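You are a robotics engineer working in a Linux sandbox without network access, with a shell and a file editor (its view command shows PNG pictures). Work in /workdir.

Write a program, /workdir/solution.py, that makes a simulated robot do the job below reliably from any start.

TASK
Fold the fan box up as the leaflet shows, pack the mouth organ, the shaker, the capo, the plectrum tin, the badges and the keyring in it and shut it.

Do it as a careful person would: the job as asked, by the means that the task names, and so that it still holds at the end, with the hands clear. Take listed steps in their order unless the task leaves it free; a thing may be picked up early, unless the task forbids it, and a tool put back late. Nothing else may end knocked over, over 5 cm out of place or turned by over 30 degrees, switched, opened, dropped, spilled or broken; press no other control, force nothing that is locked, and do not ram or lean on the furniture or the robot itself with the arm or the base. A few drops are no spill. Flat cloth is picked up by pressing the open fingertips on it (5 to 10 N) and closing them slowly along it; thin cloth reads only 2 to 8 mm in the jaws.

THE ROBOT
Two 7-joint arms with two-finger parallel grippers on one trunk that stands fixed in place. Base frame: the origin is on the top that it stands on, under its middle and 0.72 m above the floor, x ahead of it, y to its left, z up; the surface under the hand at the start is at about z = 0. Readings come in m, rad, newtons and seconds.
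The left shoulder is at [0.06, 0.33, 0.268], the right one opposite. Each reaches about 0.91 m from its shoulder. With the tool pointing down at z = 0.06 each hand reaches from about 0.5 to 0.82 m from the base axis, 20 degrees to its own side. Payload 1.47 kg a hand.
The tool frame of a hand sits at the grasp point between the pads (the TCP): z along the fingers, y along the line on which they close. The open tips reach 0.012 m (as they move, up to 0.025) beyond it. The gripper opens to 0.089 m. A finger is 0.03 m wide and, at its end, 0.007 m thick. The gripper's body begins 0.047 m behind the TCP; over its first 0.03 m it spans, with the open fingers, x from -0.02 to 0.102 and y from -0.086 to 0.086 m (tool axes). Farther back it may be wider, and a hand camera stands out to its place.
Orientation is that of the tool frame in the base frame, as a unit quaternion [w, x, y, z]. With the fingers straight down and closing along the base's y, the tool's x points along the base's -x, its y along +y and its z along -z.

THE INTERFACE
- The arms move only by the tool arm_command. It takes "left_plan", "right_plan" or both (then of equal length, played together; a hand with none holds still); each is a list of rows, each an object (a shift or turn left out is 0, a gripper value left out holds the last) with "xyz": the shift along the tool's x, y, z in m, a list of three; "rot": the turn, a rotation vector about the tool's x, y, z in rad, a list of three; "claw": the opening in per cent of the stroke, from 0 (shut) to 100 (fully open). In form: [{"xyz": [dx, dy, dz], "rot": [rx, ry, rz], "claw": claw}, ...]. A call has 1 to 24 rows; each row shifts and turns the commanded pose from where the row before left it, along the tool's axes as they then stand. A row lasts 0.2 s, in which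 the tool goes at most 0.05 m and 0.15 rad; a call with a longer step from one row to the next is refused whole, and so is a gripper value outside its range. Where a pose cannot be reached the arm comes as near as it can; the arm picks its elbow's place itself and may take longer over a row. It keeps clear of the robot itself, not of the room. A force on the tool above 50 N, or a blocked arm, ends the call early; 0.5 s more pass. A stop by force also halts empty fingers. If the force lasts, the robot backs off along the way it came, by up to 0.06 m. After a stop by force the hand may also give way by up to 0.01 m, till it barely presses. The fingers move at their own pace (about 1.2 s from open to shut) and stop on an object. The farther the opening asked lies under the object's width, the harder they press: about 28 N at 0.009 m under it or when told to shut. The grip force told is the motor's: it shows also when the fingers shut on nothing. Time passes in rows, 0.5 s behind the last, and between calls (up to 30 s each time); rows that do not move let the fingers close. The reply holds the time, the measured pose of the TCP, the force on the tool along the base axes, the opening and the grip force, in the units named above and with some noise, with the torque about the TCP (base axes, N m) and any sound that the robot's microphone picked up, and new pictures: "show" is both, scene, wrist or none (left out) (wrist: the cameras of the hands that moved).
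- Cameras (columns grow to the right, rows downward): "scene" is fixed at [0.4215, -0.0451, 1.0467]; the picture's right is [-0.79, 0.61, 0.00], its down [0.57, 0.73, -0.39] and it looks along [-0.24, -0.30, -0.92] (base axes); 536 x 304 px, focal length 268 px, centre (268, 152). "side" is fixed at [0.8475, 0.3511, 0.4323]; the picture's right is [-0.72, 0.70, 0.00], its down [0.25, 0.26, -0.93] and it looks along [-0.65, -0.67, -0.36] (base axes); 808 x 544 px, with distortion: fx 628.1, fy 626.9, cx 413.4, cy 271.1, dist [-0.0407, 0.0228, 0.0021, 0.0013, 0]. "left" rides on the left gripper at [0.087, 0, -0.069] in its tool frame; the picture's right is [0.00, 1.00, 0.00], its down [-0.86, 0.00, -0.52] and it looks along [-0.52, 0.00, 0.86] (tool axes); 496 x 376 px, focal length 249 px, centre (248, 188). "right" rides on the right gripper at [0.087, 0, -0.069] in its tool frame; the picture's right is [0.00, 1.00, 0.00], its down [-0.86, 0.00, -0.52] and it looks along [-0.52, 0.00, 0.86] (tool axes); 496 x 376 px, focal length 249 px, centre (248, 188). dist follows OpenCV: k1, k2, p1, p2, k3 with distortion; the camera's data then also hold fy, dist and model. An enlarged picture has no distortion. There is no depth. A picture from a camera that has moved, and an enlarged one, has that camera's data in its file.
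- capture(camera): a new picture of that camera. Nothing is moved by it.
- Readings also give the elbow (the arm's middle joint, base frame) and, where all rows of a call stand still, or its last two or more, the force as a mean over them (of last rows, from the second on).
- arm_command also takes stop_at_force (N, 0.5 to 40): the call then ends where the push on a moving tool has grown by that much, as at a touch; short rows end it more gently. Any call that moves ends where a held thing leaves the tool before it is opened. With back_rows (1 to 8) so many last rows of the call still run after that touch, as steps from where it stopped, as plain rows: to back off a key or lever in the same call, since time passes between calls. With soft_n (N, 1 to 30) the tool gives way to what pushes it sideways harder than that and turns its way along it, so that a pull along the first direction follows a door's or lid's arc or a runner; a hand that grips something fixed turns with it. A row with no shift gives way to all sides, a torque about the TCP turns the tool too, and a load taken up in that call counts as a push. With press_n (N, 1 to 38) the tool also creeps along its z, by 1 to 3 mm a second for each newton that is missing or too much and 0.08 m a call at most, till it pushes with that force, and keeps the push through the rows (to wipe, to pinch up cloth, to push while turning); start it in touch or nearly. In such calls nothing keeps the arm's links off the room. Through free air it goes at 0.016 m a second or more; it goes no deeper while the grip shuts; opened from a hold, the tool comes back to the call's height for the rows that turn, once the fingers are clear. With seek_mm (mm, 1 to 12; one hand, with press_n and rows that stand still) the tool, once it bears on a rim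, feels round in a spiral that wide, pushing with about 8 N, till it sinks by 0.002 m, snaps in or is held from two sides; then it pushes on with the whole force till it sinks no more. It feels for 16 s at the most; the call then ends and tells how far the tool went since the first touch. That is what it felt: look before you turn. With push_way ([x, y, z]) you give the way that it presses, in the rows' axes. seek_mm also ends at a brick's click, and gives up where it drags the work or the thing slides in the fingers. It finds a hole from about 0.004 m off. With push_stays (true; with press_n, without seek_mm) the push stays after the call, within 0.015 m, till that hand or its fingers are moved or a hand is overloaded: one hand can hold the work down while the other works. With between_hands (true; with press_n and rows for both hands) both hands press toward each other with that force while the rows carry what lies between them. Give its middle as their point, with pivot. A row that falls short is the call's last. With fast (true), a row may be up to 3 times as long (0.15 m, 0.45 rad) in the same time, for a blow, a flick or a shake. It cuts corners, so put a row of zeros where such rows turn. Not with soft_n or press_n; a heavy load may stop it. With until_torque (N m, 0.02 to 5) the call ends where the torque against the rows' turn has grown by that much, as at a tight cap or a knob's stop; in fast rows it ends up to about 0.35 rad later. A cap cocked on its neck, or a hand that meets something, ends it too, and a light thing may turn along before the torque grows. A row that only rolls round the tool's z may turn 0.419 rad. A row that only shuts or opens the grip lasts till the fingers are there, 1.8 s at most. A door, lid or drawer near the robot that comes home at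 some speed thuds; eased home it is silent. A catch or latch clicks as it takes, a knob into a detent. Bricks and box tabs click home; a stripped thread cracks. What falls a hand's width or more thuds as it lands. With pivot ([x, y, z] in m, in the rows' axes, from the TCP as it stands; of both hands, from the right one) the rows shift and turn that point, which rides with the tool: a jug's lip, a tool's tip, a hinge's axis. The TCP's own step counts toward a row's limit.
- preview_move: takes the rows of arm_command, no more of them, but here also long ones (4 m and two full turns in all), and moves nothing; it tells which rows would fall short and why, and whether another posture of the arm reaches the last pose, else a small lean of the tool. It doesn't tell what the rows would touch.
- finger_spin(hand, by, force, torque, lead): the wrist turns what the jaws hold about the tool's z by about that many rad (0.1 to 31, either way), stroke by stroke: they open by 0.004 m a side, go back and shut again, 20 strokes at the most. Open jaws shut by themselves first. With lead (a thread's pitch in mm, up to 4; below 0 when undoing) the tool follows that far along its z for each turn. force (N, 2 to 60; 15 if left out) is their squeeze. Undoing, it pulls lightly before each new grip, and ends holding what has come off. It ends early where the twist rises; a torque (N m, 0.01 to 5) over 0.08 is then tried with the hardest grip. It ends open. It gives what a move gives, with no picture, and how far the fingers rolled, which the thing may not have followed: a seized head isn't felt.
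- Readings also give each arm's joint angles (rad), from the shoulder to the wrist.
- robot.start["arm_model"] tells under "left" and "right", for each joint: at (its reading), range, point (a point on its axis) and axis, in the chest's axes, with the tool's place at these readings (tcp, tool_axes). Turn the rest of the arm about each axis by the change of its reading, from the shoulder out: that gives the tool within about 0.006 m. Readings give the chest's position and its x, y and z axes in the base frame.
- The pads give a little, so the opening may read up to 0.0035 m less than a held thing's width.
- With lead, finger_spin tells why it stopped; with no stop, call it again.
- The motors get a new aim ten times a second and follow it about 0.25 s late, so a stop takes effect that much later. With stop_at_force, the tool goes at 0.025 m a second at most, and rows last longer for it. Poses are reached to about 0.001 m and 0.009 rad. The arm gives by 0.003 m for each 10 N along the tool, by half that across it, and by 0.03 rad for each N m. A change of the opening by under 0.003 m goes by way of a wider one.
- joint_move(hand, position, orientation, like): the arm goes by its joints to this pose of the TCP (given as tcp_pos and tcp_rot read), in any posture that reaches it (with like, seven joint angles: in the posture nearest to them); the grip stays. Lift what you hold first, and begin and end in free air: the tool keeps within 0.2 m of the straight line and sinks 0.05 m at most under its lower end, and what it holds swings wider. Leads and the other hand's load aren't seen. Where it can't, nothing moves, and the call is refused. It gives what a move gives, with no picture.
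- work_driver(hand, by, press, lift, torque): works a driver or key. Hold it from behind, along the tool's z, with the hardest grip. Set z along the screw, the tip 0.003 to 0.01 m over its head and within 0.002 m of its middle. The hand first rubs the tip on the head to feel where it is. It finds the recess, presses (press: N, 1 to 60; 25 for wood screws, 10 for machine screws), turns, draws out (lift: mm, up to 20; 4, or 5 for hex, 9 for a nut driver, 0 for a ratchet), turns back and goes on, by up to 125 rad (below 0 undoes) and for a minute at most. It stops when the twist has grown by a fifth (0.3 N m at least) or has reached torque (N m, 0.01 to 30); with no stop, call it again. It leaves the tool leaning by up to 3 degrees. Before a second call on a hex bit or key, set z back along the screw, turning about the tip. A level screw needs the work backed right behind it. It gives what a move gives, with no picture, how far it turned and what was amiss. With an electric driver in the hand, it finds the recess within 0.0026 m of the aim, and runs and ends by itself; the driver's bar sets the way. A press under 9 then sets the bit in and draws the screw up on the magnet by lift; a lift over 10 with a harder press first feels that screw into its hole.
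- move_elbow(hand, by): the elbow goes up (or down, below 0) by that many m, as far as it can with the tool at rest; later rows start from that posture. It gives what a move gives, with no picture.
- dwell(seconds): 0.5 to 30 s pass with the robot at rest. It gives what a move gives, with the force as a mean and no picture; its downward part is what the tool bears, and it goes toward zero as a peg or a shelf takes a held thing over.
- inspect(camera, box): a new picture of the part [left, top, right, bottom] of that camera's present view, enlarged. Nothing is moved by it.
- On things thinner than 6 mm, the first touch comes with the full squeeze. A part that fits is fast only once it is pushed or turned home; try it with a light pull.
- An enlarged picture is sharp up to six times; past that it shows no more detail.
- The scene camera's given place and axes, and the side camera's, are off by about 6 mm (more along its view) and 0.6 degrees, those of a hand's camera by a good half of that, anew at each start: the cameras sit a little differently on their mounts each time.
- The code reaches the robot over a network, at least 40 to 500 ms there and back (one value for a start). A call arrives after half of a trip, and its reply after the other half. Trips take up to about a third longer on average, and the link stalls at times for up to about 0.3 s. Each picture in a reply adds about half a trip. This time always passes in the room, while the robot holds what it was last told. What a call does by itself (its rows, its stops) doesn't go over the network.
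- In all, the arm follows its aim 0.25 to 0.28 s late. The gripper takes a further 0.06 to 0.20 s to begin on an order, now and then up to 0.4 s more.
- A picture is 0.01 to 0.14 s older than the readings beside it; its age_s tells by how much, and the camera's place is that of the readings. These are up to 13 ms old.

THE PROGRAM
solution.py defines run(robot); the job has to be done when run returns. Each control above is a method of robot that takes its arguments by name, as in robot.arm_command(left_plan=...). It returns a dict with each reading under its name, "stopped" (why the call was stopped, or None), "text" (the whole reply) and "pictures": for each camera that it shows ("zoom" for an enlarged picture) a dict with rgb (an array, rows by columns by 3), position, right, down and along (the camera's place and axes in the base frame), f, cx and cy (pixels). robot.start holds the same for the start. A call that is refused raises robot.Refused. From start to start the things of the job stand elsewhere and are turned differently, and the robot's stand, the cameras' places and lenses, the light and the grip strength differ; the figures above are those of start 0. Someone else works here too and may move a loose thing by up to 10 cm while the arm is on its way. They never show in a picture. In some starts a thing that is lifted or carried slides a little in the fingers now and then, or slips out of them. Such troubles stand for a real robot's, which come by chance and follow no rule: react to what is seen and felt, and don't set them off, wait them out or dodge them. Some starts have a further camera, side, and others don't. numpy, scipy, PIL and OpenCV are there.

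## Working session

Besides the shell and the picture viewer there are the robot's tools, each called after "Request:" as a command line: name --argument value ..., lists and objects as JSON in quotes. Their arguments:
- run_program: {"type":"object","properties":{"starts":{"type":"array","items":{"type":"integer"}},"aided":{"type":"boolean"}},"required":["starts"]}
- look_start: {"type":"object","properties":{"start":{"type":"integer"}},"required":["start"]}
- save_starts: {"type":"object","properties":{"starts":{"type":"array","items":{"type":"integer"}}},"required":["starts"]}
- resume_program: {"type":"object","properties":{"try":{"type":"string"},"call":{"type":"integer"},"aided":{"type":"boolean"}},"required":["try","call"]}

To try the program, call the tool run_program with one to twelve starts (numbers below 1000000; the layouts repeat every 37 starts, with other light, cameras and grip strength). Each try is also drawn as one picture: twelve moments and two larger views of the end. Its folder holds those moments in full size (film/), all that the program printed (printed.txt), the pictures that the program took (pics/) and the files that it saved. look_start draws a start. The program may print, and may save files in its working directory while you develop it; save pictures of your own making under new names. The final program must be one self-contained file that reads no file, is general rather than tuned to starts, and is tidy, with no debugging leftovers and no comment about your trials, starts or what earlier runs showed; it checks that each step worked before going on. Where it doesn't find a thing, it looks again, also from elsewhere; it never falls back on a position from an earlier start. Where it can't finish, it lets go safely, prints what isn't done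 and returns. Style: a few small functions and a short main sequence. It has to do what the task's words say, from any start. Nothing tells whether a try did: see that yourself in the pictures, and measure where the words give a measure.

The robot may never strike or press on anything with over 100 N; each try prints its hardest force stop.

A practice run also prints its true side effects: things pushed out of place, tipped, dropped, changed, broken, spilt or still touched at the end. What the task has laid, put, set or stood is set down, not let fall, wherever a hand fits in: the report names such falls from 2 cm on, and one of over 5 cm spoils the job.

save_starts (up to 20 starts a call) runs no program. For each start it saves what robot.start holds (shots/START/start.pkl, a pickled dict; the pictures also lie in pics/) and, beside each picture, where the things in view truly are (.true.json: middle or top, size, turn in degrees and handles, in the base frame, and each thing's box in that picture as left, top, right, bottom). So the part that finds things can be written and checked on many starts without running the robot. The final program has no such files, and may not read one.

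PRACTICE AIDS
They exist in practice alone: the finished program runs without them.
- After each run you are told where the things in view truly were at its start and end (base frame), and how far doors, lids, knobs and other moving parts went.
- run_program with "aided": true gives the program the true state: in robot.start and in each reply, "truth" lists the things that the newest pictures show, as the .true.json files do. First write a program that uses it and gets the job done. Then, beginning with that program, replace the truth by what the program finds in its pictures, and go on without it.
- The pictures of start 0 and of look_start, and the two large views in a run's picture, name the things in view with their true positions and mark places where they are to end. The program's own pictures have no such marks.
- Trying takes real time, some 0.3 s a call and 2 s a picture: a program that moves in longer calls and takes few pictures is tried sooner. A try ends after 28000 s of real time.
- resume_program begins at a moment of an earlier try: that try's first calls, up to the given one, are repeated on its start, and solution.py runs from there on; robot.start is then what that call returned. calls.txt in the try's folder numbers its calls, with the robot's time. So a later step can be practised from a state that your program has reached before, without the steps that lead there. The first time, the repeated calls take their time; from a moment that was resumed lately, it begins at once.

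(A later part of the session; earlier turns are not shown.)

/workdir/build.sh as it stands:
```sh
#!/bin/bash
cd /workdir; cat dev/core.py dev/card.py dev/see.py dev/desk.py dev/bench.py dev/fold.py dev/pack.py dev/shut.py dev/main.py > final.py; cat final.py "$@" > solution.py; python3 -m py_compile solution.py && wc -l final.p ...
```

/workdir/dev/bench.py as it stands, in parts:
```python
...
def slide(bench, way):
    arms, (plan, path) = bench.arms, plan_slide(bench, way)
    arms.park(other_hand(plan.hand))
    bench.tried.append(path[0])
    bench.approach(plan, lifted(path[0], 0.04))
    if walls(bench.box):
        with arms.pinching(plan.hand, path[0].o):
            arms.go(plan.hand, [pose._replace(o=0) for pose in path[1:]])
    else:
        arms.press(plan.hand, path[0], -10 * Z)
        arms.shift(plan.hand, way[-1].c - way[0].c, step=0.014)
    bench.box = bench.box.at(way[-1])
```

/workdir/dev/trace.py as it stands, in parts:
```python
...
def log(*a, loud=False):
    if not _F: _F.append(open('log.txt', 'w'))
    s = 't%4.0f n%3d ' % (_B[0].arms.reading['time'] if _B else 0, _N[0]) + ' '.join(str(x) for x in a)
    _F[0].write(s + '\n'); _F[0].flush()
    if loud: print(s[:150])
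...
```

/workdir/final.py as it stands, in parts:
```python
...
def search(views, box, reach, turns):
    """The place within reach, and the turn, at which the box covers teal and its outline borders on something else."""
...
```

View /tmp/m.png

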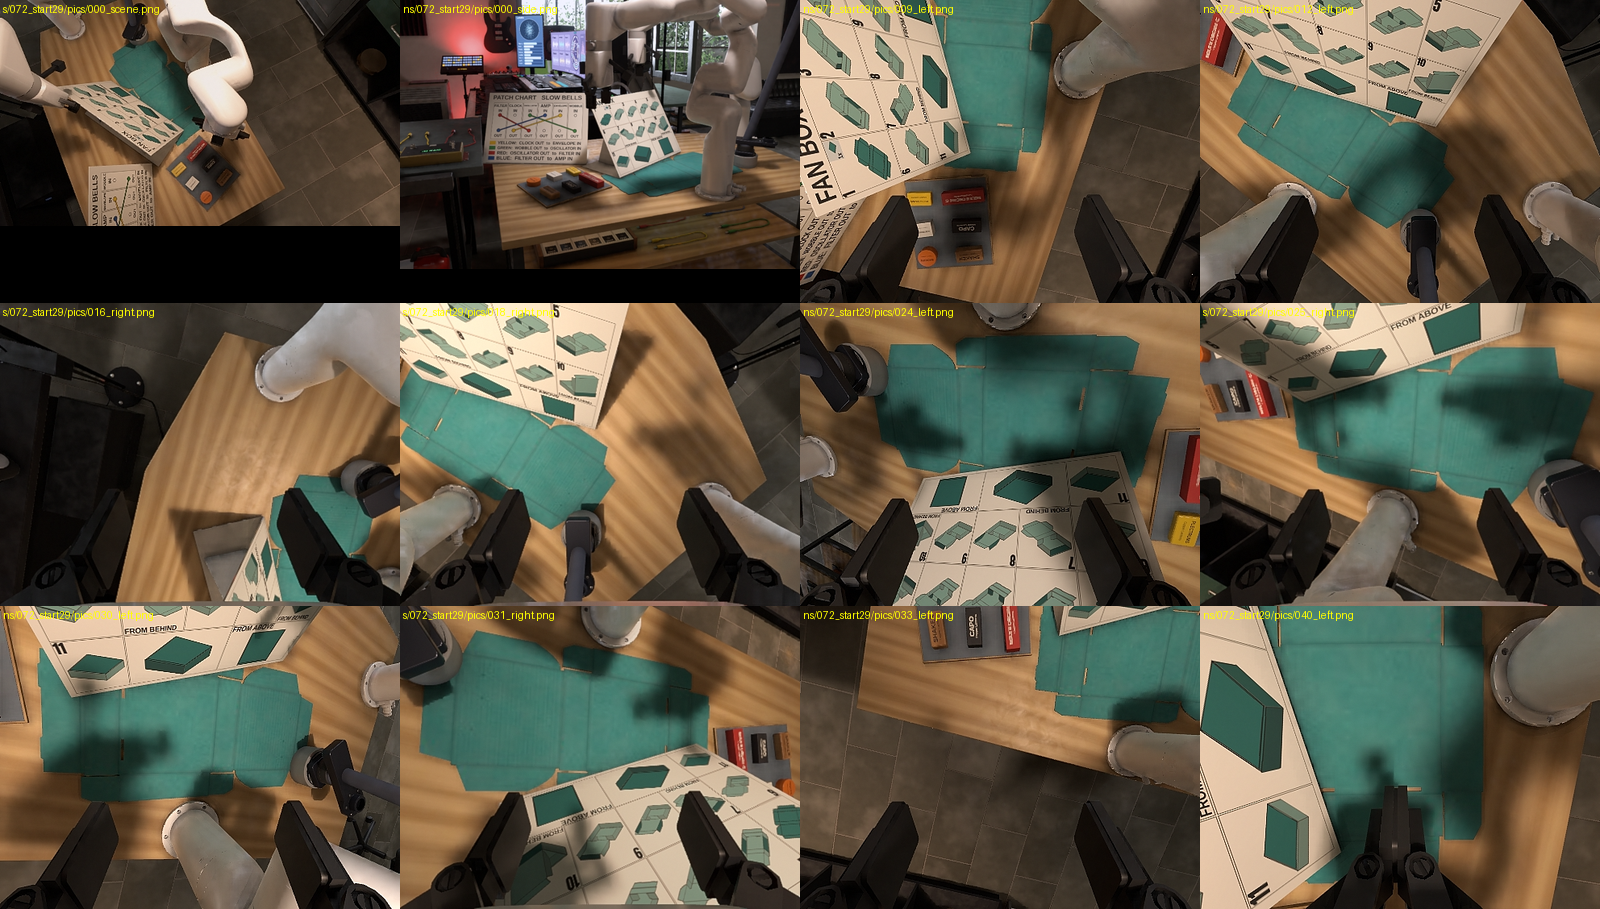

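```bash
cd /workdir && cat > /tmp/fs.py <<'E'
import re,glob,numpy as np
for run in sorted(glob.glob('/workdir/runs/06[689]_start*')+glob.glob('/workdir/runs/07[2-9]_start*')):
    try: L=open(run+'/log.txt').read().split('\n'); M=open(run+'/moves.txt').read().split('\n')
    except: continue
    boxes=[(int(re.search(r'n\s*(\d+)',l)[1]),[float(x) for x in re.search(r'box \((.*?)\)',l)[1].split(',')],l) for l in L if ' box (' in l]
    for (n0,a,la),(n1,b,lb) in zip(boxes,boxes[1:]):
        if re.search(r'[rl]s=',la) or np.hypot(a[0]-b[0],a[1]-b[1])<0.012: continue
        ms=[m for m in M if m and n0<int(m.split()[0][1:])<n1]
        for p,m in zip(ms,ms[1:]):
            h=re.search(r"\['([lr])(\d+)",m)
            if not h: continue
            g=lambda s:[np.array([float(x) for x in t.split()]) for t in re.search(h[1]+r' p\[(.*?)\] F\[(.*?)\]',s[s.index(' l p['):]).groups()]
            (p0,f0),(p1,f1)=g(p),g(m)
            if p0[2]<0.035 and p1[2]<0.035 and np.linalg.norm(p1-p0)>0.015:
                print(run[14:],h[0][2:],'from',p0.round(3),'hand',(p1-p0).round(3),'box',(np.array(b)-a).round(3),'F',f0.round(0),f1.round(0))
E
python3 /tmp/fs.py | cut -c1-170
```

```text
066_start15 r24 from [0.127 0.095 0.027] hand [ 0.123 -0.143 -0.   ] box [ 0.244 -0.274  0.4  ] F [-1. -1.  9.] [-3.  4.  8.]
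066_start15 r24 from [ 0.25  -0.048  0.027] hand [ 0.127 -0.145 -0.   ] box [ 0.244 -0.274  0.4  ] F [-3.  4.  8.] [-4.  4. 14.]
066_start15 r5 from [ 0.377 -0.193  0.026] hand [ 0.025 -0.031  0.   ] box [ 0.244 -0.274  0.4  ] F [-4.  4. 14.] [-3.  4. 12.]
066_start18 l15 from [ 0.159 -0.071  0.027] hand [0.117 0.011 0.   ] box [0.091 0.007 0.8  ] F [-1.  2.  9.] [-4. -1.  8.]
066_start4 l24 from [0.248 0.099 0.028] hand [ 0.019 -0.184  0.   ] box [ 0.028 -0.21  -1.8  ] F [-1. -0. 10.] [ 0.  6. 12.]
066_start4 l6 from [ 0.267 -0.084  0.028] hand [ 0.005 -0.047  0.   ] box [ 0.028 -0.21  -1.8  ] F [ 0.  6. 12.] [ 0.  4. 10.]
066_start8 r13 from [0.178 0.192 0.026] hand [ 0.098 -0.014  0.   ] box [ 0.069 -0.009 -1.3  ] F [-0. -2.  8.] [-3.  1.  6.]
068_start3 r19 from [0.209 0.172 0.027] hand [0.146 0.008 0.   ] box [0.101 0.006 2.2  ] F [-0. -2. 10.] [-4.  0.  9.]
068_start4 r24 from [0.247 0.1   0.028] hand [ 0.035 -0.184  0.   ] box [ 0.046 -0.181 -1.6  ] F [-2. -3.  9.] [-0.  4.  9.]
068_start4 r6 from [ 0.282 -0.085  0.028] hand [ 0.008 -0.047 -0.   ] box [ 0.046 -0.181 -1.6  ] F [-0.  4.  9.] [-1.  5. 10.]
068_start8 r13 from [0.178 0.192 0.026] hand [ 0.098 -0.014 -0.   ] box [ 0.067 -0.009 -1.3  ] F [-0. -2.  8.] [-3.  0.  7.]
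069_start20 l24 from [0.121 0.113 0.026] hand [ 0.077 -0.173  0.   ] box [ 0.068 -0.176 -3.6  ] F [-1.  1.  8.] [-1.  3.  9.]
069_start20 l11 from [ 0.197 -0.06   0.026] hand [ 0.036 -0.078  0.001] box [ 0.068 -0.176 -3.6  ] F [-1.  3.  9.] [-1.  2.  7.]
069_start20 l16 from [ 0.178 -0.063  0.027] hand [ 0.047 -0.117  0.   ] box [ 0.034 -0.088 -1.   ] F [-2.  2.  8.] [-1.  5. 10.]
069_start20 l10 from [ 0.212 -0.153  0.027] hand [ 0.03  -0.068 -0.   ] box [ 0.022 -0.053 -0.1  ] F [-1.  1.  7.] [-1.  3. 10.]
069_start20 l3 from [ 0.232 -0.204  0.027] hand [ 0.008 -0.014 -0.   ] box [ 0.006 -0.011 -0.1  ] F [-1.  2.  7.] [-2.  4. 10.]
069_start21 l24 from [ 0.17  -0.088  0.029] hand [ 0.127  0.138 -0.   ] box [0.098 0.098 2.6  ] F [-1.  1.  8.] [-2. -3. 10.]
069_start22 l20 from [0.202 0.015 0.027] hand [ 0.02  -0.155  0.   ] box [ 0.011 -0.104 -0.4  ] F [-1.  1.  8.] [1. 5. 9.]
069_start22 l12 from [ 0.212 -0.088  0.027] hand [ 0.007 -0.092  0.   ] box [ 0.003 -0.066 -0.4  ] F [-1.  2.  7.] [2. 3. 8.]
069_start22 l5 from [ 0.219 -0.146  0.027] hand [ 0.002 -0.031  0.   ] box [ 0.002 -0.024 -0.2  ] F [-1.  1.  9.] [-0.  3. 11.]
069_start22 l4 from [ 0.218 -0.169  0.027] hand [0.    0.028 0.   ] box [-0.     0.018  0.2  ] F [-1.  1.  7.] [-0. -3.  6.]
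069_start22 l4 from [ 0.219 -0.152  0.027] hand [-0.    -0.028 -0.   ] box [-0.001 -0.02  -0.1  ] F [-1.  2.  8.] [0. 4. 9.]
069_start22 l4 from [ 0.219 -0.171  0.027] hand [0.    0.029 0.001] box [0.    0.019 0.2  ] F [0. 3. 9.] [ 0. -2.  5.]
069_start22 l4 from [ 0.219 -0.152  0.027] hand [ 0.002 -0.024  0.   ] box [ 0.001 -0.018 -0.2  ] F [-1.  2.  9.] [1. 4. 8.]
069_start22 l4 from [ 0.22  -0.171  0.027] hand [-0.002  0.029  0.   ] box [-0.001  0.018  0.2  ] F [-1.  4.  9.] [ 0. -3.  6.]
069_start22 l4 from [ 0.219 -0.152  0.027] hand [-0.    -0.027 -0.   ] box [-0.   -0.02 -0.1 ] F [0. 1. 8.] [-0.  4.  9.]
069_start24 r9 from [0.202 0.119 0.03 ] hand [ 0.031 -0.056  0.   ] box [ 0.024 -0.038 -0.8  ] F [-1. -2.  8.] [-2.  3.  7.]
069_start24 r18 from [0.224 0.082 0.027] hand [ 0.009 -0.137  0.   ] box [ 0.011 -0.092 -0.7  ] F [-0. -1.  7.] [-1.  4.  8.]
069_start26 l18 from [0.264 0.345 0.025] hand [ 0.067 -0.125  0.   ] box [ 0.053 -0.103  1.   ] F [-1.  2. 10.] [-1.  4. 10.]
072_start20 r20 from [0.121 0.111 0.025] hand [ 0.111 -0.253  0.001] box [ 0.076 -0.17  -3.5  ] F [-0. -1.  8.] [-2.  4.  8.]
072_start20 l10 from [ 0.186 -0.056  0.027] hand [ 0.037 -0.121  0.   ] box [ 0.027 -0.088 -1.7  ] F [-1.  1.  8.] [-1.  4.  9.]
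072_start32 l15 from [0.323 0.39  0.027] hand [ 0.001 -0.177  0.   ] box [ 0.003 -0.134 -1.2  ] F [-1. -1. 11.] [-0. -1.  4.]
072_start33 l16 from [ 0.162 -0.096  0.028] hand [ 0.148  0.152 -0.   ] box [0.11  0.107 2.7  ] F [0. 0. 9.] [-3. -4. 12.]
```

```bash
cd /workdir && sed -i 's/way\[-1\].c - way\[0\].c, step=0.014)/way[-1].c - way[0].c, step=0.008)/' dev/bench.py && ./build.sh dev/trace.py
```

```text
1735 final.py
```

Request:
run_program --starts '[27,28,30,31,32,33,34,35,36,22]'

```text
start 27: the program ran to its end; ended at 1276 s after 764 calls; force stops 0; side effects: none; picture: runs/074_start27/film.png
truly, at the start (base frame, m): fan box middle [0.206, 0.147, 0.002], turned 10.0 degrees; mouth organ middle [0.382, -0.28, 0.019], turned 77.0 degrees; fan box inside top [0.205, 0.149, 0.003], turned 10.0 degrees; shaker middle [0.227, -0.24, 0.018], turned 78.0 degrees; capo middle [0.305, -0.26, 0.017], turned 73.0 degrees; plectrum tin middle [0.41, -0.174, 0.016], turned 72.0 degrees; badges middle [0.255, -0.133, 0.017], turned 75.0 degrees; keyring middle [0.333, -0.154, 0.018], turned 79.0 degrees; fan box right front ear middle [0.345, 0.051, 0.002], turned to -0.0 degrees (shut 90.0, open 0.0); fan box right side middle [0.326, 0.167, 0.002], turned to 0.0 degrees (shut 90.0, open 0.0); gift board middle [0.316, -0.216, 0.004], turned 75.0 degrees; fan box front wall middle [0.225, 0.031, 0.002], turned to -0.0 degrees (shut 90.0, open 0.0); fan box wall top middle [0.23, 0.003, 0.002], turned to -0.0 degrees (shut 90.0, open 0.0); fan box inner wall middle [0.234, -0.025, 0.002], turned to 0.0 degrees (shut 90.0, open 0.0); fan box right back ear middle [0.307, 0.282, 0.002], turned to 0.0 degrees (shut 90.0, open 0.0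); fan box back wall middle [0.186, 0.263, 0.002], turned to -0.0 degrees (shut 90.0, open 0.0)
truly, at the end (base frame, m): fan box middle [0.419, 0.034, 0.002], turned 30.0 degrees; mouth organ middle [0.357, 0.028, 0.014], turned 120.0 degrees; fan box inside top [0.419, 0.036, 0.003], turned 30.0 degrees; shaker middle [0.441, -0.002, 0.013], turned 120.0 degrees; capo middle [0.392, 0.067, 0.012], turned 119.0 degrees; plectrum tin middle [0.484, 0.027, 0.011], turned 119.0 degrees; badges middle [0.444, 0.09, 0.012], turned 105.0 degrees; keyring middle [0.398, -0.037, 0.013], turned 120.0 degrees; fan box wall top middle [0.463, -0.043, 0.053], turned to 81.1 degrees (shut 90.0, open 0.0); fan box lid middle [0.416, 0.041, 0.051], turned to 93.7 degrees (shut 90.0, open 0.0); fan box left front ear middle [0.405, -0.076, 0.027], turned to 89.6 degrees (shut 90.0, open 0.0); fan box inner wall middle [0.461, -0.039, 0.028], turned to 98.0 degrees (shut 90.0, open 0.0); fan box lid flap middle [0.459, -0.035, 0.027], turned to 86.1 degrees (shut 90.0, open 0.0); fan box left lid wing middle [0.34, -0.006, 0.031], turned to 99.6 degrees (shut 90.0, open 0.0); fan box front wall middle [0.465, -0.045, 0.027], turned to 89.5 degrees (shut 90.0, open 0.0); fan box left side middle [0.336, -0.013, 0.027], turned to 89.8 degrees (shut 90.0, open 0.0)
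truly, parts that move: fan box right front ear turns from 90 (shut) to 0 (open) degrees: -0 at the start, -78.9 to 161.7 on the way, 89.6 at the end; fan box right side turns from 90 (shut) to 0 (open) degrees: 0 at the start, 0 to 161.6 on the way, 90 at the end; fan box front wall turns from 90 (shut) to 0 (open) degrees: -0 at the start, -1.3 to 90.6 on the way, 89.5 at the end; fan box wall top turns from 90 (shut) to 0 (open) degrees: -0 at the start, -0 to 97.7 on the way, 81.1 at the end; fan box inner wall turns from 90 (shut) to 0 (open) degrees: 0 at the start, -1.6 to 110.4 on the way, 98 at the end; fan box right back ear turns from 90 (shut) to 0 (open) degrees: 0 at the start, -78.8 to 164.7 on the way, 89.5 at the end; fan box back wall turns from 90 (shut) to 0 (open) degrees: -0 at the start, -0.2 to 90.5 on the way, 87.7 at the end; fan box right lid wing turns from 90 (shut) to 0 (open) degrees: 0 at the start, 0 to 172 on the way, 100.2 at the end
t1276 n764 END real 1575

start 28: the program ran to its end; ended at 998 s after 434 calls; force stops 0; side effects: none; picture: runs/074_start28/film.png
truly, at the start (base frame, m): fan box middle [0.244, 0.166, 0.002], turned 34.0 degrees; mouth organ middle [0.312, -0.097, 0.019], turned -173.0 degrees; fan box inside top [0.243, 0.168, 0.003], turned 34.0 degrees; shaker middle [0.324, -0.257, 0.018], turned -172.0 degrees; capo middle [0.318, -0.177, 0.017], turned -177.0 degrees; plectrum tin middle [0.202, -0.106, 0.016], turned -178.0 degrees; badges middle [0.214, -0.265, 0.017], turned -175.0 degrees; keyring middle [0.208, -0.185, 0.018], turned -171.0 degrees; fan box inner wall middle [0.341, 0.021, 0.002], turned to 0.0 degrees (shut 90.0, open 0.0); fan box wall top middle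 [0.325, 0.045, 0.002], turned to -0.0 degrees (shut 90.0, open 0.0); fan box front wall middle [0.309, 0.069, 0.002], turned to -0.0 degrees (shut 90.0, open 0.0); fan box right front ear middle [0.411, 0.136, 0.002], turned to -0.0 degrees (shut 90.0, open 0.0); fan box left front ear middle [0.207, 0.001, 0.002], turned to -0.0 degrees (shut 90.0, open 0.0); fan box right side middle [0.346, 0.234, 0.002], turned to 0.0 degrees (shut 90.0, open 0.0); gift board middle [0.273, -0.18, 0.004], turned -175.0 degrees; fan box left side middle [0.142, 0.099, 0.002], turned to 0.0 degrees (shut 90.0, open 0.0)
truly, at the end (base frame, m): fan box middle [0.656, -0.369, -0.669], turned 177.0 degrees; mouth organ middle [0.312, -0.097, 0.019], turned -173.0 degrees; fan box inside top [0.656, -0.367, -0.671], turned 177.0 degrees; shaker middle [0.324, -0.257, 0.018], turned -172.0 degrees; capo middle [0.318, -0.177, 0.017], turned -177.0 degrees; plectrum tin middle [0.202, -0.106, 0.016], turned -178.0 degrees; badges middle [0.214, -0.265, 0.017], turned -175.0 degrees; keyring middle [0.208, -0.185, 0.018], turned -171.0 degrees
truly, parts that move: fan box inner wall turns from 90 (shut) to 0 (open) degrees: 0 at the start, 0 to 0 on the way, 0 at the end; fan box wall top turns from 90 (shut) to 0 (open) degrees: -0 at the start, -0 to 0.8 on the way, 0.8 at the end; fan box front wall turns from 90 (shut) to 0 (open) degrees: -0 at the start, -0.4 to 0.2 on the way, -0.4 at the end; fan box right front ear turns from 90 (shut) to 0 (open) degrees: -0 at the start, -78.7 to 159.4 on the way, 81.1 at the end; fan box left front ear turns from 90 (shut) to 0 (open) degrees: -0 at the start, -78.8 to 157.9 on the way, 81.1 at the end; fan box right side turns from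 90 (shut) to 0 (open) degrees: 0 at the start, 0 to 161.2 on the way, 89.5 at the end; fan box left side turns from 90 (shut) to 0 (open) degrees: 0 at the start, 0 to 161.4 on the way, 82.6 at the end; fan box right lid wing turns from 90 (shut) to 0 (open) degrees: 0 at the start, 0 to 0 on the way, 0 at the end
Stopped, because the box is not to be seen. Not done: front wall, inner wall, right side, left side, tabs, right back ear, left back ear, right wing, left wing, flap, back wall, mouth organ, shaker, capo, plectrum tin, badges, keyring, lid.
t 998 n434 END real 1286

start 30: the program ran to its end; ended at 1373 s after 750 calls; force stops 0; side effects: none; picture: runs/074_start30/film.png
truly, at the start (base frame, m): fan box middle [0.333, 0.134, 0.002], turned -17.0 degrees; mouth organ middle [0.366, -0.145, 0.019], turned -158.0 degrees; fan box inside top [0.333, 0.136, 0.003], turned -17.0 degrees; shaker middle [0.419, -0.296, 0.018], turned -157.0 degrees; capo middle [0.393, -0.22, 0.017], turned -162.0 degrees; plectrum tin middle [0.262, -0.182, 0.016], turned -163.0 degrees; badges middle [0.316, -0.333, 0.017], turned -160.0 degrees; keyring middle [0.289, -0.257, 0.018], turned -156.0 degrees; fan box right side middle [0.45, 0.099, 0.002], turned to 0.0 degrees (shut 90.0, open 0.0); fan box right front ear middle [0.416, -0.013, 0.002], turned to -0.0 degrees (shut 90.0, open 0.0); gift board middle [0.35, -0.235, 0.004], turned -160.0 degrees; fan box right back ear middle [0.483, 0.211, 0.002], turned to 0.0 degrees (shut 90.0, open 0.0); fan box front wall middle [0.299, 0.022, 0.002], turned to -0.0 degrees (shut 90.0, open 0.0); fan box wall top middle [0.291, -0.006, 0.002], turned to -0.0 degrees (shut 90.0, open 0.0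); fan box inner wall middle [0.283, -0.033, 0.002], turned to 0.0 degrees (shut 90.0, open 0.0); fan box back wall middle [0.367, 0.247, 0.002], turned to -0.0 degrees (shut 90.0, open 0.0)
truly, at the end (base frame, m): fan box middle [0.401, 0.03, 0.002], turned 21.0 degrees; mouth organ middle [0.338, 0.035, 0.014], turned -69.0 degrees; fan box inside top [0.4, 0.032, 0.003], turned 21.0 degrees; shaker middle [0.418, -0.008, 0.013], turned -68.0 degrees; capo middle [0.378, 0.07, 0.012], turned -69.0 degrees; plectrum tin middle [0.463, 0.007, 0.011], turned -70.0 degrees; badges middle [0.433, 0.081, 0.012], turned -49.0 degrees; keyring middle [0.367, -0.038, 0.013], turned -69.0 degrees; fan box wall top middle [0.432, -0.053, 0.053], turned to 80.9 degrees (shut 90.0, open 0.0); fan box lid middle [0.398, 0.037, 0.052], turned to 92.4 degrees (shut 90.0, open 0.0); fan box lid flap middle [0.429, -0.045, 0.031], turned to 87.3 degrees (shut 90.0, open 0.0); fan box inner wall middle [0.431, -0.049, 0.029], turned to 98.2 degrees (shut 90.0, open 0.0); fan box left front ear middle [0.369, -0.077, 0.027], turned to 89.6 degrees (shut 90.0, open 0.0); fan box front wall middle [0.434, -0.056, 0.027], turned to 89.5 degrees (shut 90.0, open 0.0); fan box left lid wing middle [0.317, 0.002, 0.033], turned to 100.7 degrees (shut 90.0, open 0.0); fan box left side middle [0.31, -0.005, 0.027], turned to 89.2 degrees (shut 90.0, open 0.0)
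truly, parts that move: fan box right side turns from 90 (shut) to 0 (open) degrees: 0 at the start, 0 to 161 on the way, 90 at the end; fan box right front ear turns from 90 (shut) to 0 (open) degrees: -0 at the start, -78.5 to 155.1 on the way, 89.6 at the end; fan box right back ear turns from 90 (shut) to 0 (open) degrees: 0 at the start, -78.5 to 164 on the way, 89.5 at the end; fan box front wall turns from 90 (shut) to 0 (open) degrees: -0 at the start, -1.1 to 90.6 on the way, 89.5 at the end; fan box wall top turns from 90 (shut) to 0 (open) degrees: -0 at the start, -0 to 97.7 on the way, 80.9 at the end; fan box inner wall turns from 90 (shut) to 0 (open) degrees: 0 at the start, -1.6 to 110 on the way, 98.2 at the end; fan box back wall turns from 90 (shut) to 0 (open) degrees: -0 at the start, -0.5 to 90.5 on the way, 87.6 at the end; fan box left lid wing turns from 90 (shut) to 0 (open) degrees: 0 at the start, 0 to 172 on the way, 100.7 at the end
t1372 n750 END real 1687

start 31: the program ran to its end; ended at 1466 s after 780 calls; force stops 0; side effects: none; picture: runs/074_start31/film.png
truly, at the start (base frame, m): fan box middle [0.253, 0.258, 0.002], turned -7.0 degrees; mouth organ middle [0.239, -0.084, 0.019], turned -94.0 degrees; fan box inside top [0.254, 0.259, 0.003], turned -7.0 degrees; shaker middle [0.399, -0.099, 0.018], turned -93.0 degrees; capo middle [0.319, -0.091, 0.017], turned -98.0 degrees; plectrum tin middle [0.229, -0.193, 0.016], turned -99.0 degrees; badges middle [0.388, -0.209, 0.017], turned -96.0 degrees; keyring middle [0.308, -0.201, 0.018], turned -92.0 degrees; gift board middle [0.315, -0.136, 0.004], turned -96.0 degrees; fan box right front ear middle [0.361, 0.127, 0.002], turned to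 -0.0 degrees (shut 90.0, open 0.0); fan box wall top middle [0.237, 0.113, 0.002], turned to -0.0 degrees (shut 90.0, open 0.0); fan box inner wall middle [0.233, 0.084, 0.002], turned to 0.0 degrees (shut 90.0, open 0.0); fan box front wall middle [0.24, 0.141, 0.002], turned to -0.0 degrees (shut 90.0, open 0.0); fan box right side middle [0.375, 0.244, 0.002], turned to 0.0 degrees (shut 90.0, open 0.0); fan box right back ear middle [0.388, 0.36, 0.002], turned to 0.0 degrees (shut 90.0, open 0.0); fan box left front ear middle [0.119, 0.155, 0.002], turned to -0.0 degrees (shut 90.0, open 0.0)
truly, at the end (base frame, m): fan box middle [0.361, 0.12, 0.002], turned -26.0 degrees; mouth organ middle [0.321, 0.171, 0.014], turned 64.0 degrees; fan box inside top [0.362, 0.121, 0.003], turned -26.0 degrees; shaker middle [0.343, 0.084, 0.013], turned 65.0 degrees; capo middle [0.373, 0.163, 0.012], turned -116.0 degrees; plectrum tin middle [0.386, 0.058, 0.011], turned -116.0 degrees; badges middle [0.424, 0.13, 0.012], turned -31.0 degrees; keyring middle [0.286, 0.096, 0.013], turned -116.0 degrees; fan box lid middle [0.364, 0.126, 0.05], turned to 93.8 degrees (shut 90.0, open 0.0); fan box wall top middle [0.322, 0.04, 0.053], turned to 81.8 degrees (shut 90.0, open 0.0); fan box right lid wing middle [0.442, 0.084, 0.031], turned to 100.9 degrees (shut 90.0, open 0.0); fan box left back ear middle [0.339, 0.229, 0.027], turned to 89.4 degrees (shut 90.0, open 0.0); fan box right side middle [0.447, 0.077, 0.027], turned to 89.7 degrees (shut 90.0, open 0.0); fan box back wall middle [0.402, 0.203, 0.027], turned to 87.7 degrees (shut 90.0, open 0.0); fan box right front ear middle [0.382, 0.011, 0.027], turned to 89.6 degrees (shut 90.0, open 0.0); fan box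 inner wall middle [0.323, 0.044, 0.028], turned to 97.3 degrees (shut 90.0, open 0.0)
truly, parts that move: fan box right front ear turns from 90 (shut) to 0 (open) degrees: -0 at the start, -78.7 to 162.5 on the way, 89.6 at the end; fan box wall top turns from 90 (shut) to 0 (open) degrees: -0 at the start, -0 to 98 on the way, 81.8 at the end; fan box inner wall turns from 90 (shut) to 0 (open) degrees: 0 at the start, -1.1 to 109.5 on the way, 97.3 at the end; fan box front wall turns from 90 (shut) to 0 (open) degrees: -0 at the start, -0.9 to 90.6 on the way, 89.5 at the end; fan box right side turns from 90 (shut) to 0 (open) degrees: 0 at the start, 0 to 161.2 on the way, 89.7 at the end; fan box right back ear turns from 90 (shut) to 0 (open) degrees: 0 at the start, -78.7 to 163.7 on the way, 89.5 at the end; fan box left front ear turns from 90 (shut) to 0 (open) degrees: -0 at the start, -78.9 to 156.5 on the way, 89.6 at the end; fan box lid turns from 90 (shut) to 0 (open) degrees: 0 at the start, -1.4 to 93.8 on the way, 93.8 at the end
t1465 n780 END real 1720

start 32: the program ran to its end; ended at 1502 s after 786 calls; force stops 1, the hardest at 50 N; side effects: none; picture: runs/074_start32/film.png
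truly, at the start (base frame, m): fan box middle [0.319, 0.328, 0.002], turned 2.0 degrees; mouth organ middle [0.235, -0.187, 0.019], turned -101.0 degrees; fan box inside top [0.319, 0.329, 0.003], turned 2.0 degrees; shaker middle [0.39, -0.224, 0.018], turned -100.0 degrees; capo middle [0.312, -0.205, 0.017], turned -105.0 degrees; plectrum tin middle [0.209, -0.294, 0.016], turned -106.0 degrees; badges middle [0.365, -0.331, 0.017], turned -103.0 degrees; keyring middle [0.287, -0.312, 0.018], turned -99.0 degrees; gift board middle [0.302, -0.249, 0.004], turned -103.0 degrees; fan box inner wall middle [0.326, 0.153, 0.002], turned to 0.0 degrees (shut 90.0, open 0.0); fan box right front ear middle [0.446, 0.215, 0.002], turned to -0.0 degrees (shut 90.0, open 0.0); fan box wall top middle [0.325, 0.181, 0.002], turned to -0.0 degrees (shut 90.0, open 0.0); fan box front wall middle [0.324, 0.21, 0.002], turned to -0.0 degrees (shut 90.0, open 0.0); fan box right side middle [0.442, 0.332, 0.002], turned to 0.0 degrees (shut 90.0, open 0.0); fan box left front ear middle [0.202, 0.205, 0.002], turned to -0.0 degrees (shut 90.0, open 0.0)
truly, at the end (base frame, m): fan box middle [0.427, -0.001, 0.002], turned 33.0 degrees; mouth organ middle [0.361, -0.007, 0.014], turned 125.0 degrees; fan box inside top [0.427, 0.0, 0.003], turned 33.0 degrees; shaker middle [0.447, -0.035, 0.013], turned -56.0 degrees; capo middle [0.395, 0.03, 0.012], turned -57.0 degrees; plectrum tin middle [0.492, -0.004, 0.011], turned -57.0 degrees; badges middle [0.451, 0.056, 0.012], turned -25.0 degrees; keyring middle [0.41, -0.077, 0.013], turned -57.0 degrees; fan box wall top middle [0.476, -0.076, 0.053], turned to 80.6 degrees (shut 90.0, open 0.0); fan box lid middle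 [0.424, 0.005, 0.05], turned to 93.8 degrees (shut 90.0, open 0.0); fan box left front ear middle [0.419, -0.112, 0.027], turned to 89.6 degrees (shut 90.0, open 0.0); fan box left lid wing middle [0.351, -0.046, 0.031], turned to 101.0 degrees (shut 90.0, open 0.0); fan box inner wall middle [0.473, -0.072, 0.029], turned to 98.5 degrees (shut 90.0, open 0.0); fan box lid flap middle [0.471, -0.069, 0.027], turned to 86.0 degrees (shut 90.0, open 0.0); fan box front wall middle [0.477, -0.078, 0.027], turned to 89.5 degrees (shut 90.0, open 0.0); fan box left side middle [0.346, -0.054, 0.027], turned to 89.5 degrees (shut 90.0, open 0.0)
truly, parts that move: fan box inner wall turns from 90 (shut) to 0 (open) degrees: 0 at the start, 0 to 109.9 on the way, 98.5 at the end; fan box right front ear turns from 90 (shut) to 0 (open) degrees: -0 at the start, -78.9 to 167.6 on the way, 89.6 at the end; fan box wall top turns from 90 (shut) to 0 (open) degrees: -0 at the start, -0 to 97.7 on the way, 80.6 at the end; fan box front wall turns from 90 (shut) to 0 (open) degrees: -0 at the start, -0.1 to 90.6 on the way, 89.5 at the end; fan box right side turns from 90 (shut) to 0 (open) degrees: 0 at the start, 0 to 161.7 on the way, 89.9 at the end; fan box left front ear turns from 90 (shut) to 0 (open) degrees: -0 at the start, -20 to 150 on the way, 89.6 at the end; fan box back wall turns from 90 (shut) to 0 (open) degrees: -0 at the start, -0.3 to 90.5 on the way, 87.7 at the end; fan box lid turns from 90 (shut) to 0 (open) degrees: 0 at the start, 0 to 93.8 on the way, 93.8 at the end
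t1501 n786 END real 1816

start 33: the program ran to its end; ended at 1343 s after 782 calls; force stops 0; side effects: none; picture: runs/074_start33/film.png
truly, at the start (base frame, m): fan box middle [0.172, -0.154, 0.002], turned 16.0 degrees; mouth organ middle [0.134, -0.632, 0.019], turned -47.0 degrees; fan box inside top [0.172, -0.153, 0.003], turned 16.0 degrees; shaker middle [0.254, -0.527, 0.018], turned -46.0 degrees; capo middle [0.194, -0.579, 0.017], turned -51.0 degrees; plectrum tin middle [0.207, -0.715, 0.016], turned -52.0 degrees; badges middle [0.327, -0.609, 0.017], turned -49.0 degrees; keyring middle [0.267, -0.662, 0.018], turned -45.0 degrees; fan box right side middle [0.29, -0.121, 0.002], turned to 0.0 degrees (shut 90.0, open 0.0); fan box right back ear middle [0.258, -0.009, 0.002], turned to 0.0 degrees (shut 90.0, open 0.0); fan box right front ear middle [0.321, -0.234, 0.002], turned to -0.0 degrees (shut 90.0, open 0.0); gift board middle [0.224, -0.613, 0.004], turned -49.0 degrees; fan box right lid wing middle [0.217, 0.1, 0.002], turned to 0.0 degrees (shut 90.0, open 0.0); fan box back wall middle [0.14, -0.041, 0.002], turned to -0.0 degrees (shut 90.0, open 0.0); fan box front wall middle [0.204, -0.267, 0.002], turned to -0.0 degrees (shut 90.0, open 0.0); fan box wall top middle [0.212, -0.295, 0.002], turned to -0.0 degrees (shut 90.0, open 0.0)
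truly, at the end (base frame, m): fan box middle [0.342, -0.003, 0.002], turned 6.0 degrees; mouth organ middle [0.283, 0.017, 0.014], turned 95.0 degrees; fan box inside top [0.342, -0.001, 0.003], turned 6.0 degrees; shaker middle [0.346, -0.041, 0.013], turned 96.0 degrees; capo middle [0.332, 0.04, 0.012], turned -85.0 degrees; plectrum tin middle [0.399, -0.043, 0.011], turned 96.0 degrees; badges middle [0.386, 0.037, 0.012], turned 92.0 degrees; keyring middle [0.293, -0.062, 0.013], turned 95.0 degrees; fan box wall top middle [0.351, -0.091, 0.053], turned to 81.5 degrees (shut 90.0, open 0.0); fan box lid middle [0.341, 0.004, 0.05], turned to 93.9 degrees (shut 90.0, open 0.0); fan box inner wall middle [0.351, -0.087, 0.028], turned to 97.6 degrees (shut 90.0, open 0.0); fan box lid flap middle [0.35, -0.083, 0.027], turned to 85.9 degrees (shut 90.0, open 0.0); fan box front wall middle [0.351, -0.094, 0.027], turned to 89.5 degrees (shut 90.0, open 0.0); fan box left front ear middle [0.284, -0.098, 0.027], turned to 89.6 degrees (shut 90.0, open 0.0); fan box right front ear middle [0.418, -0.084, 0.027], turned to 89.6 degrees (shut 90.0, open 0.0); fan box back wall middle [0.333, 0.089, 0.027], turned to 87.7 degrees (shut 90.0, open 0.0)
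truly, parts that move: fan box right side turns from 90 (shut) to 0 (open) degrees: 0 at the start, 0 to 161.4 on the way, 89.9 at the end; fan box right back ear turns from 90 (shut) to 0 (open) degrees: 0 at the start, -78.8 to 165.4 on the way, 89.5 at the end; fan box right front ear turns from 90 (shut) to 0 (open) degrees: -0 at the start, -78.8 to 163 on the way, 89.6 at the end; fan box right lid wing turns from 90 (shut) to 0 (open) degrees: 0 at the start, 0 to 172 on the way, 100.2 at the end; fan box back wall turns from 90 (shut) to 0 (open) degrees: -0 at the start, -0.2 to 90.5 on the way, 87.7 at the end; fan box front wall turns from 90 (shut) to 0 (open) degrees: -0 at the start, -0.9 to 90.6 on the way, 89.5 at the end; fan box wall top turns from 90 (shut) to 0 (open) degrees: -0 at the start, -0 to 98 on the way, 81.5 at the end; fan box inner wall turns from 90 (shut) to 0 (open) degrees: -0 at the start, -1.6 to 110.3 on the way, 97.6 at the end
t1342 n782 END real 1660

start 34: the program ran to its end; ended at 1666 s after 872 calls; force stops 0; side effects: none; picture: runs/074_start34/film.png
truly, at the start (base frame, m): fan box middle [0.244, -0.146, 0.002], turned 173.0 degrees; mouth organ middle [0.196, 0.331, 0.019], turned -82.0 degrees; fan box inside top [0.244, -0.147, 0.003], turned 173.0 degrees; shaker middle [0.355, 0.348, 0.018], turned -81.0 degrees; capo middle [0.276, 0.339, 0.017], turned -86.0 degrees; plectrum tin middle [0.208, 0.221, 0.016], turned -87.0 degrees; badges middle [0.367, 0.239, 0.017], turned -84.0 degrees; keyring middle [0.288, 0.23, 0.018], turned -80.0 degrees; lead tester power switch middle [0.426, 0.578, 0.122], turned to -0.0 degrees (shut 0.0, open 50.0); lead tester test button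 middle [0.48, 0.65, 0.113], slid to -0.0 (shut 0.0, open 0.002); fan box left front ear middle [0.379, -0.044, 0.002], turned to -0.0 degrees (shut 90.0, open 0.0); patch chart middle [0.629, 0.22, 0.133], turned -90.0 degrees; box leaflet middle [0.565, -0.245, 0.133], turned -90.0 degrees; fan box inner wall middle [0.265, 0.028, 0.002], turned to -0.0 degrees (shut 90.0, open 0.0); fan box left side middle [0.365, -0.161, 0.002], turned to 0.0 degrees (shut 90.0, open 0.0); fan box wall top middle [0.262, -0.001, 0.002], turned to -0.0 degrees (shut 90.0, open 0.0)
truly, at the end (base frame, m): fan box middle [0.302, -0.03, 0.002], turned 171.0 degrees; mouth organ middle [0.353, -0.069, 0.014], turned 81.0 degrees; fan box inside top [0.301, -0.032, 0.003], turned 171.0 degrees; shaker middle [0.309, 0.01, 0.013], turned -99.0 degrees; capo middle [0.302, -0.077, 0.012], turned 81.0 degrees; plectrum tin middle [0.256, 0.015, 0.011], turned 81.0 degrees; badges middle [0.246, -0.058, 0.012], turned -138.0 degrees; keyring middle [0.367, 0.013, 0.013], turned -99.0 degrees; fan box wall top middle [0.316, 0.057, 0.053], turned to 81.6 degrees (shut 90.0, open 0.0); fan box lid middle [0.3, -0.037, 0.051], turned to 93.6 degrees (shut 90.0, open 0.0); fan box inner wall middle [0.315, 0.053, 0.028], turned to 97.5 degrees (shut 90.0, open 0.0); fan box lid flap middle [0.314, 0.049, 0.027], turned to 86.2 degrees (shut 90.0, open 0.0); fan box front wall middle [0.316, 0.06, 0.027], turned to 89.5 degrees (shut 90.0, open 0.0); fan box right front ear middle [0.249, 0.068, 0.027], turned to 89.6 degrees (shut 90.0, open 0.0); fan box right lid wing middle [0.214, -0.02, 0.031], turned to 100.4 degrees (shut 90.0, open 0.0); fan box back wall middle [0.287, -0.122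, 0.027], turned to 87.7 degrees (shut 90.0, open 0.0)
truly, parts that move: lead tester power switch turns from 0 (shut) to 50 (open) degrees: -0 at the start, -0 to -0 on the way, -0 at the end; lead tester test button slides from 0 (shut) to 2 (open) mm: -0 at the start, -0 to -0 on the way, -0 at the end; fan box left front ear turns from 90 (shut) to 0 (open) degrees: -0 at the start, -78.6 to 154.7 on the way, 89.6 at the end; fan box inner wall turns from 90 (shut) to 0 (open) degrees: -0 at the start, -1.6 to 109.8 on the way, 97.5 at the end; fan box left side turns from 90 (shut) to 0 (open) degrees: 0 at the start, 0 to 161.2 on the way, 89.5 at the end; fan box wall top turns from 90 (shut) to 0 (open) degrees: -0 at the start, -0.9 to 98.1 on the way, 81.6 at the end; pack charger power switch turns from 0 (shut) to 50 (open) degrees: -0 at the start, -0 to -0 on the way, -0 at the end; fan box left lid wing turns from 90 (shut) to 0 (open) degrees: 0 at the start, 0 to 172 on the way, 100.9 at the end
t1666 n872 END real 1971

start 35: the program ran to its end; ended at 1510 s after 811 calls; force stops 0; side effects: none; picture: runs/074_start35/film.png
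truly, at the start (base frame, m): fan box middle [0.323, 0.028, 0.002], turned -15.0 degrees; mouth organ middle [0.317, -0.364, 0.019], turned 169.0 degrees; fan box inside top [0.324, 0.03, 0.003], turned -15.0 degrees; shaker middle [0.281, -0.52, 0.018], turned 170.0 degrees; capo middle [0.299, -0.442, 0.017], turned 165.0 degrees; plectrum tin middle [0.21, -0.339, 0.016], turned 164.0 degrees; badges middle [0.174, -0.495, 0.017], turned 167.0 degrees; keyring middle [0.192, -0.417, 0.018], turned 171.0 degrees; lead tester power switch middle [0.025, -0.728, 0.122], turned to -0.0 degrees (shut 0.0, open 50.0); lead tester test button middle [-0.03, -0.8, 0.113], slid to -0.0 (shut 0.0, open 0.002); fan box right side middle [0.441, -0.004, 0.002], turned to 0.0 degrees (shut 90.0, open 0.0); fan box right front ear middle [0.41, -0.117, 0.002], turned to -0.0 degrees (shut 90.0, open 0.0); fan box right back ear middle [0.472, 0.109, 0.002], turned to 0.0 degrees (shut 90.0, open 0.0); fan box front wall middle [0.292, -0.085, 0.002], turned to -0.0 degrees (shut 90.0, open 0.0); fan box back wall middle [0.354, 0.142, 0.002], turned to -0.0 degrees (shut 90.0, open 0.0); fan box wall top middle [0.284, -0.112, 0.002], turned to -0.0 degrees (shut 90.0, open 0.0)
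truly, at the end (base frame, m): fan box middle [0.36, 0.0, 0.002], turned -37.0 degrees; mouth organ middle [0.333, 0.058, 0.014], turned -127.0 degrees; fan box inside top [0.361, 0.002, 0.003], turned -37.0 degrees; shaker middle [0.335, -0.031, 0.013], turned -127.0 degrees; capo middle [0.381, 0.037, 0.012], turned -127.0 degrees; plectrum tin middle [0.377, -0.067, 0.011], turned -129.0 degrees; badges middle [0.424, -0.001, 0.012], turned -50.0 degrees; keyring middle [0.283, -0.008, 0.013], turned -126.0 degrees; fan box lid middle [0.364, 0.006, 0.05], turned to 94.0 degrees (shut 90.0, open 0.0); fan box wall top middle [0.307, -0.071, 0.053], turned to 80.9 degrees (shut 90.0, open 0.0); fan box right lid wing middle [0.433, -0.05, 0.03], turned to 100.8 degrees (shut 90.0, open 0.0); fan box left back ear middle [0.358, 0.112, 0.027], turned to 89.5 degrees (shut 90.0, open 0.0); fan box right side middle [0.437, -0.058, 0.027], turned to 90.0 degrees (shut 90.0, open 0.0); fan box back wall middle [0.415, 0.074, 0.027], turned to 87.7 degrees (shut 90.0, open 0.0); fan box right back ear middle [0.467, 0.03, 0.027], turned to 89.5 degrees (shut 90.0, open 0.0); fan box right front ear middle [0.36, -0.111, 0.027], turned to 89.6 degrees (shut 90.0, open 0.0)
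truly, parts that move: lead tester power switch turns from 0 (shut) to 50 (open) degrees: -0 at the start, -0 to -0 on the way, -0 at the end; lead tester test button slides from 0 (shut) to 2 (open) mm: -0 at the start, -0 to -0 on the way, -0 at the end; fan box right side turns from 90 (shut) to 0 (open) degrees: 0 at the start, 0 to 161.4 on the way, 90 at the end; fan box right front ear turns from 90 (shut) to 0 (open) degrees: -0 at the start, -78.9 to 156.2 on the way, 89.6 at the end; fan box right back ear turns from 90 (shut) to 0 (open) degrees: 0 at the start, -78.9 to 165.2 on the way, 89.5 at the end; fan box front wall turns from 90 (shut) to 0 (open) degrees: -0 at the start, -1.3 to 90.6 on the way, 89.5 at the end; fan box back wall turns from 90 (shut) to 0 (open) degrees: -0 at the start, -0.6 to 90.5 on the way, 87.7 at the end; fan box wall top turns from 90 (shut) to 0 (open) degrees: -0 at the start, -0 to 97.7 on the way, 80.9 at the end
t1509 n811 END real 1724

start 36: the program ran to its end; ended at 1434 s after 791 calls; force stops 1, the hardest at 50 N; side effects: none; picture: runs/074_start36/film.png
truly, at the start (base frame, m): fan box middle [0.359, 0.18, 0.002], turned -1.0 degrees; mouth organ middle [0.443, -0.27, 0.019], turned 89.0 degrees; fan box inside top [0.359, 0.182, 0.003], turned -1.0 degrees; shaker middle [0.284, -0.261, 0.018], turned 90.0 degrees; capo middle [0.363, -0.266, 0.017], turned 85.0 degrees; plectrum tin middle [0.45, -0.161, 0.016], turned 84.0 degrees; badges middle [0.29, -0.152, 0.017], turned 87.0 degrees; keyring middle [0.37, -0.156, 0.018], turned 91.0 degrees; gift board middle [0.366, -0.221, 0.004], turned 87.0 degrees; fan box front wall middle [0.356, 0.063, 0.002], turned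 to -0.0 degrees (shut 90.0, open 0.0); fan box wall top middle [0.355, 0.034, 0.002], turned to -0.0 degrees (shut 90.0, open 0.0); fan box inner wall middle [0.355, 0.006, 0.002], turned to 0.0 degrees (shut 90.0, open 0.0); fan box right front ear middle [0.478, 0.06, 0.002], turned to -0.0 degrees (shut 90.0, open 0.0); fan box right side middle [0.481, 0.177, 0.002], turned to 0.0 degrees (shut 90.0, open 0.0); fan box left front ear middle [0.234, 0.066, 0.002], turned to -0.0 degrees (shut 90.0, open 0.0); fan box left side middle [0.237, 0.183, 0.002], turned to 0.0 degrees (shut 90.0, open 0.0)
truly, at the end (base frame, m): fan box middle [0.4, 0.037, 0.002], turned 28.0 degrees; mouth organ middle [0.335, 0.035, 0.014], turned 118.0 degrees; fan box inside top [0.4, 0.038, 0.003], turned 28.0 degrees; shaker middle [0.42, 0.002, 0.013], turned 119.0 degrees; capo middle [0.373, 0.072, 0.012], turned 118.0 degrees; plectrum tin middle [0.466, 0.029, 0.011], turned 118.0 degrees; badges middle [0.43, 0.095, 0.012], turned 112.0 degrees; keyring middle [0.378, -0.037, 0.013], turned 118.0 degrees; fan box wall top middle [0.441, -0.042, 0.053], turned to 81.1 degrees (shut 90.0, open 0.0); fan box lid middle [0.397, 0.043, 0.053], turned to 92.2 degrees (shut 90.0, open 0.0); fan box lid flap middle [0.438, -0.035, 0.032], turned to 87.4 degrees (shut 90.0, open 0.0); fan box left front ear middle [0.382, -0.073, 0.027], turned to 89.6 degrees (shut 90.0, open 0.0); fan box inner wall middle [0.44, -0.038, 0.028], turned to 98.0 degrees (shut 90.0, open 0.0); fan box left lid wing middle [0.32, -0.001, 0.033], turned to 100.6 degrees (shut 90.0, open 0.0); fan box front wall middle [0.443, -0.045, 0.027], turned to 89.5 degrees (shut 90.0, open 0.0); fan box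 left side middle [0.315, -0.008, 0.027], turned to 89.8 degrees (shut 90.0, open 0.0)
truly, parts that move: fan box front wall turns from 90 (shut) to 0 (open) degrees: -0 at the start, -1 to 90.6 on the way, 89.5 at the end; fan box wall top turns from 90 (shut) to 0 (open) degrees: -0 at the start, -0 to 97.8 on the way, 81.1 at the end; fan box inner wall turns from 90 (shut) to 0 (open) degrees: 0 at the start, -1.6 to 110.1 on the way, 98 at the end; fan box right front ear turns from 90 (shut) to 0 (open) degrees: -0 at the start, -78.9 to 161.4 on the way, 89.6 at the end; fan box right side turns from 90 (shut) to 0 (open) degrees: 0 at the start, 0 to 161.4 on the way, 90 at the end; fan box left front ear turns from 90 (shut) to 0 (open) degrees: -0 at the start, -78.9 to 157.2 on the way, 89.6 at the end; fan box left side turns from 90 (shut) to 0 (open) degrees: 0 at the start, 0 to 161.4 on the way, 89.8 at the end; fan box lid flap turns from 90 (shut) to 0 (open) degrees: 0 at the start, 0 to 100.6 on the way, 87.4 at the end
t1433 n791 END real 1747

start 22: the program ran to its end; ended at 1610 s after 836 calls; force stops 0; side effects: none; picture: runs/074_start22/film.png
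truly, at the start (base frame, m): fan box middle [0.203, 0.075, 0.002], turned 176.0 degrees; mouth organ middle [0.159, 0.611, 0.019], turned -89.0 degrees; fan box inside top [0.203, 0.074, 0.003], turned 176.0 degrees; shaker middle [0.319, 0.607, 0.018], turned -88.0 degrees; capo middle [0.239, 0.609, 0.017], turned -93.0 degrees; plectrum tin middle [0.157, 0.501, 0.016], turned -94.0 degrees; badges middle [0.317, 0.497, 0.017], turned -91.0 degrees; keyring middle [0.237, 0.499, 0.018], turned -87.0 degrees; box leaflet middle [0.526, 0.081, 0.133], turned -89.0 degrees; fan box left side middle [0.325, 0.066, 0.002], turned to 0.0 degrees (shut 90.0, open 0.0); fan box left back ear middle [0.315, -0.05, 0.002], turned to 0.0 degrees (shut 90.0, open 0.0); fan box left front ear middle [0.334, 0.183, 0.002], turned to -0.0 degrees (shut 90.0, open 0.0); fan box left lid wing middle [0.297, -0.165, 0.002], turned to 0.0 degrees (shut 90.0, open 0.0); fan box back wall middle [0.194, -0.041, 0.002], turned to -0.0 degrees (shut 90.0, open 0.0); gift board middle [0.238, 0.564, 0.004], turned -91.0 degrees; fan box front wall middle [0.212, 0.192, 0.002], turned to -0.0 degrees (shut 90.0, open 0.0)
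truly, at the end (base frame, m): fan box middle [0.302, -0.001, 0.002], turned 165.0 degrees; mouth organ middle [0.347, -0.046, 0.014], turned 75.0 degrees; fan box inside top [0.302, -0.003, 0.003], turned 165.0 degrees; shaker middle [0.311, 0.037, 0.013], turned -105.0 degrees; capo middle [0.292, -0.049, 0.012], turned 75.0 degrees; plectrum tin middle [0.263, 0.051, 0.011], turned 75.0 degrees; badges middle [0.247, -0.025, 0.012], turned 164.0 degrees; keyring middle [0.366, 0.035, 0.013], turned 74.0 degrees; fan box wall top middle [0.325, 0.084, 0.053], turned to 81.7 degrees (shut 90.0, open 0.0); fan box lid middle [0.3, -0.008, 0.051], turned to 93.3 degrees (shut 90.0, open 0.0); fan box lid flap middle [0.323, 0.076, 0.029], turned to 86.5 degrees (shut 90.0, open 0.0); fan box inner wall middle [0.324, 0.081, 0.028], turned to 97.4 degrees (shut 90.0, open 0.0); fan box front wall middle [0.326, 0.087, 0.027], turned to 89.5 degrees (shut 90.0, open 0.0); fan box right lid wing middle [0.216, 0.018, 0.031], turned to 100.3 degrees (shut 90.0, open 0.0); fan box left back ear middle [0.345, -0.104, 0.027], turned to 89.5 degrees (shut 90.0, open 0.0); fan box back wall middle [0.278, -0.091, 0.027], turned to 87.7 degrees (shut 90.0, open 0.0)
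truly, parts that move: fan box left side turns from 90 (shut) to 0 (open) degrees: 0 at the start, 0 to 161.2 on the way, 89.8 at the end; fan box left back ear turns from 90 (shut) to 0 (open) degrees: 0 at the start, -78.9 to 162.6 on the way, 89.5 at the end; fan box left front ear turns from 90 (shut) to 0 (open) degrees: -0 at the start, -78.8 to 154.5 on the way, 89.6 at the end; fan box left lid wing turns from 90 (shut) to 0 (open) degrees: 0 at the start, 0 to 172 on the way, 101.2 at the end; fan box back wall turns from 90 (shut) to 0 (open) degrees: -0 at the start, -0.1 to 90.5 on the way, 87.7 at the end; fan box front wall turns from 90 (shut) to 0 (open) degrees: -0 at the start, -1.1 to 90.6 on the way, 89.5 at the end; fan box wall top turns from 90 (shut) to 0 (open) degrees: -0 at the start, -0 to 98.1 on the way, 81.7 at the end; fan box inner wall turns from 90 (shut) to 0 (open) degrees: 0 at the start, -1.6 to 110.5 on the way, 97.4 at the end
t1610 n835 END real 1909
```

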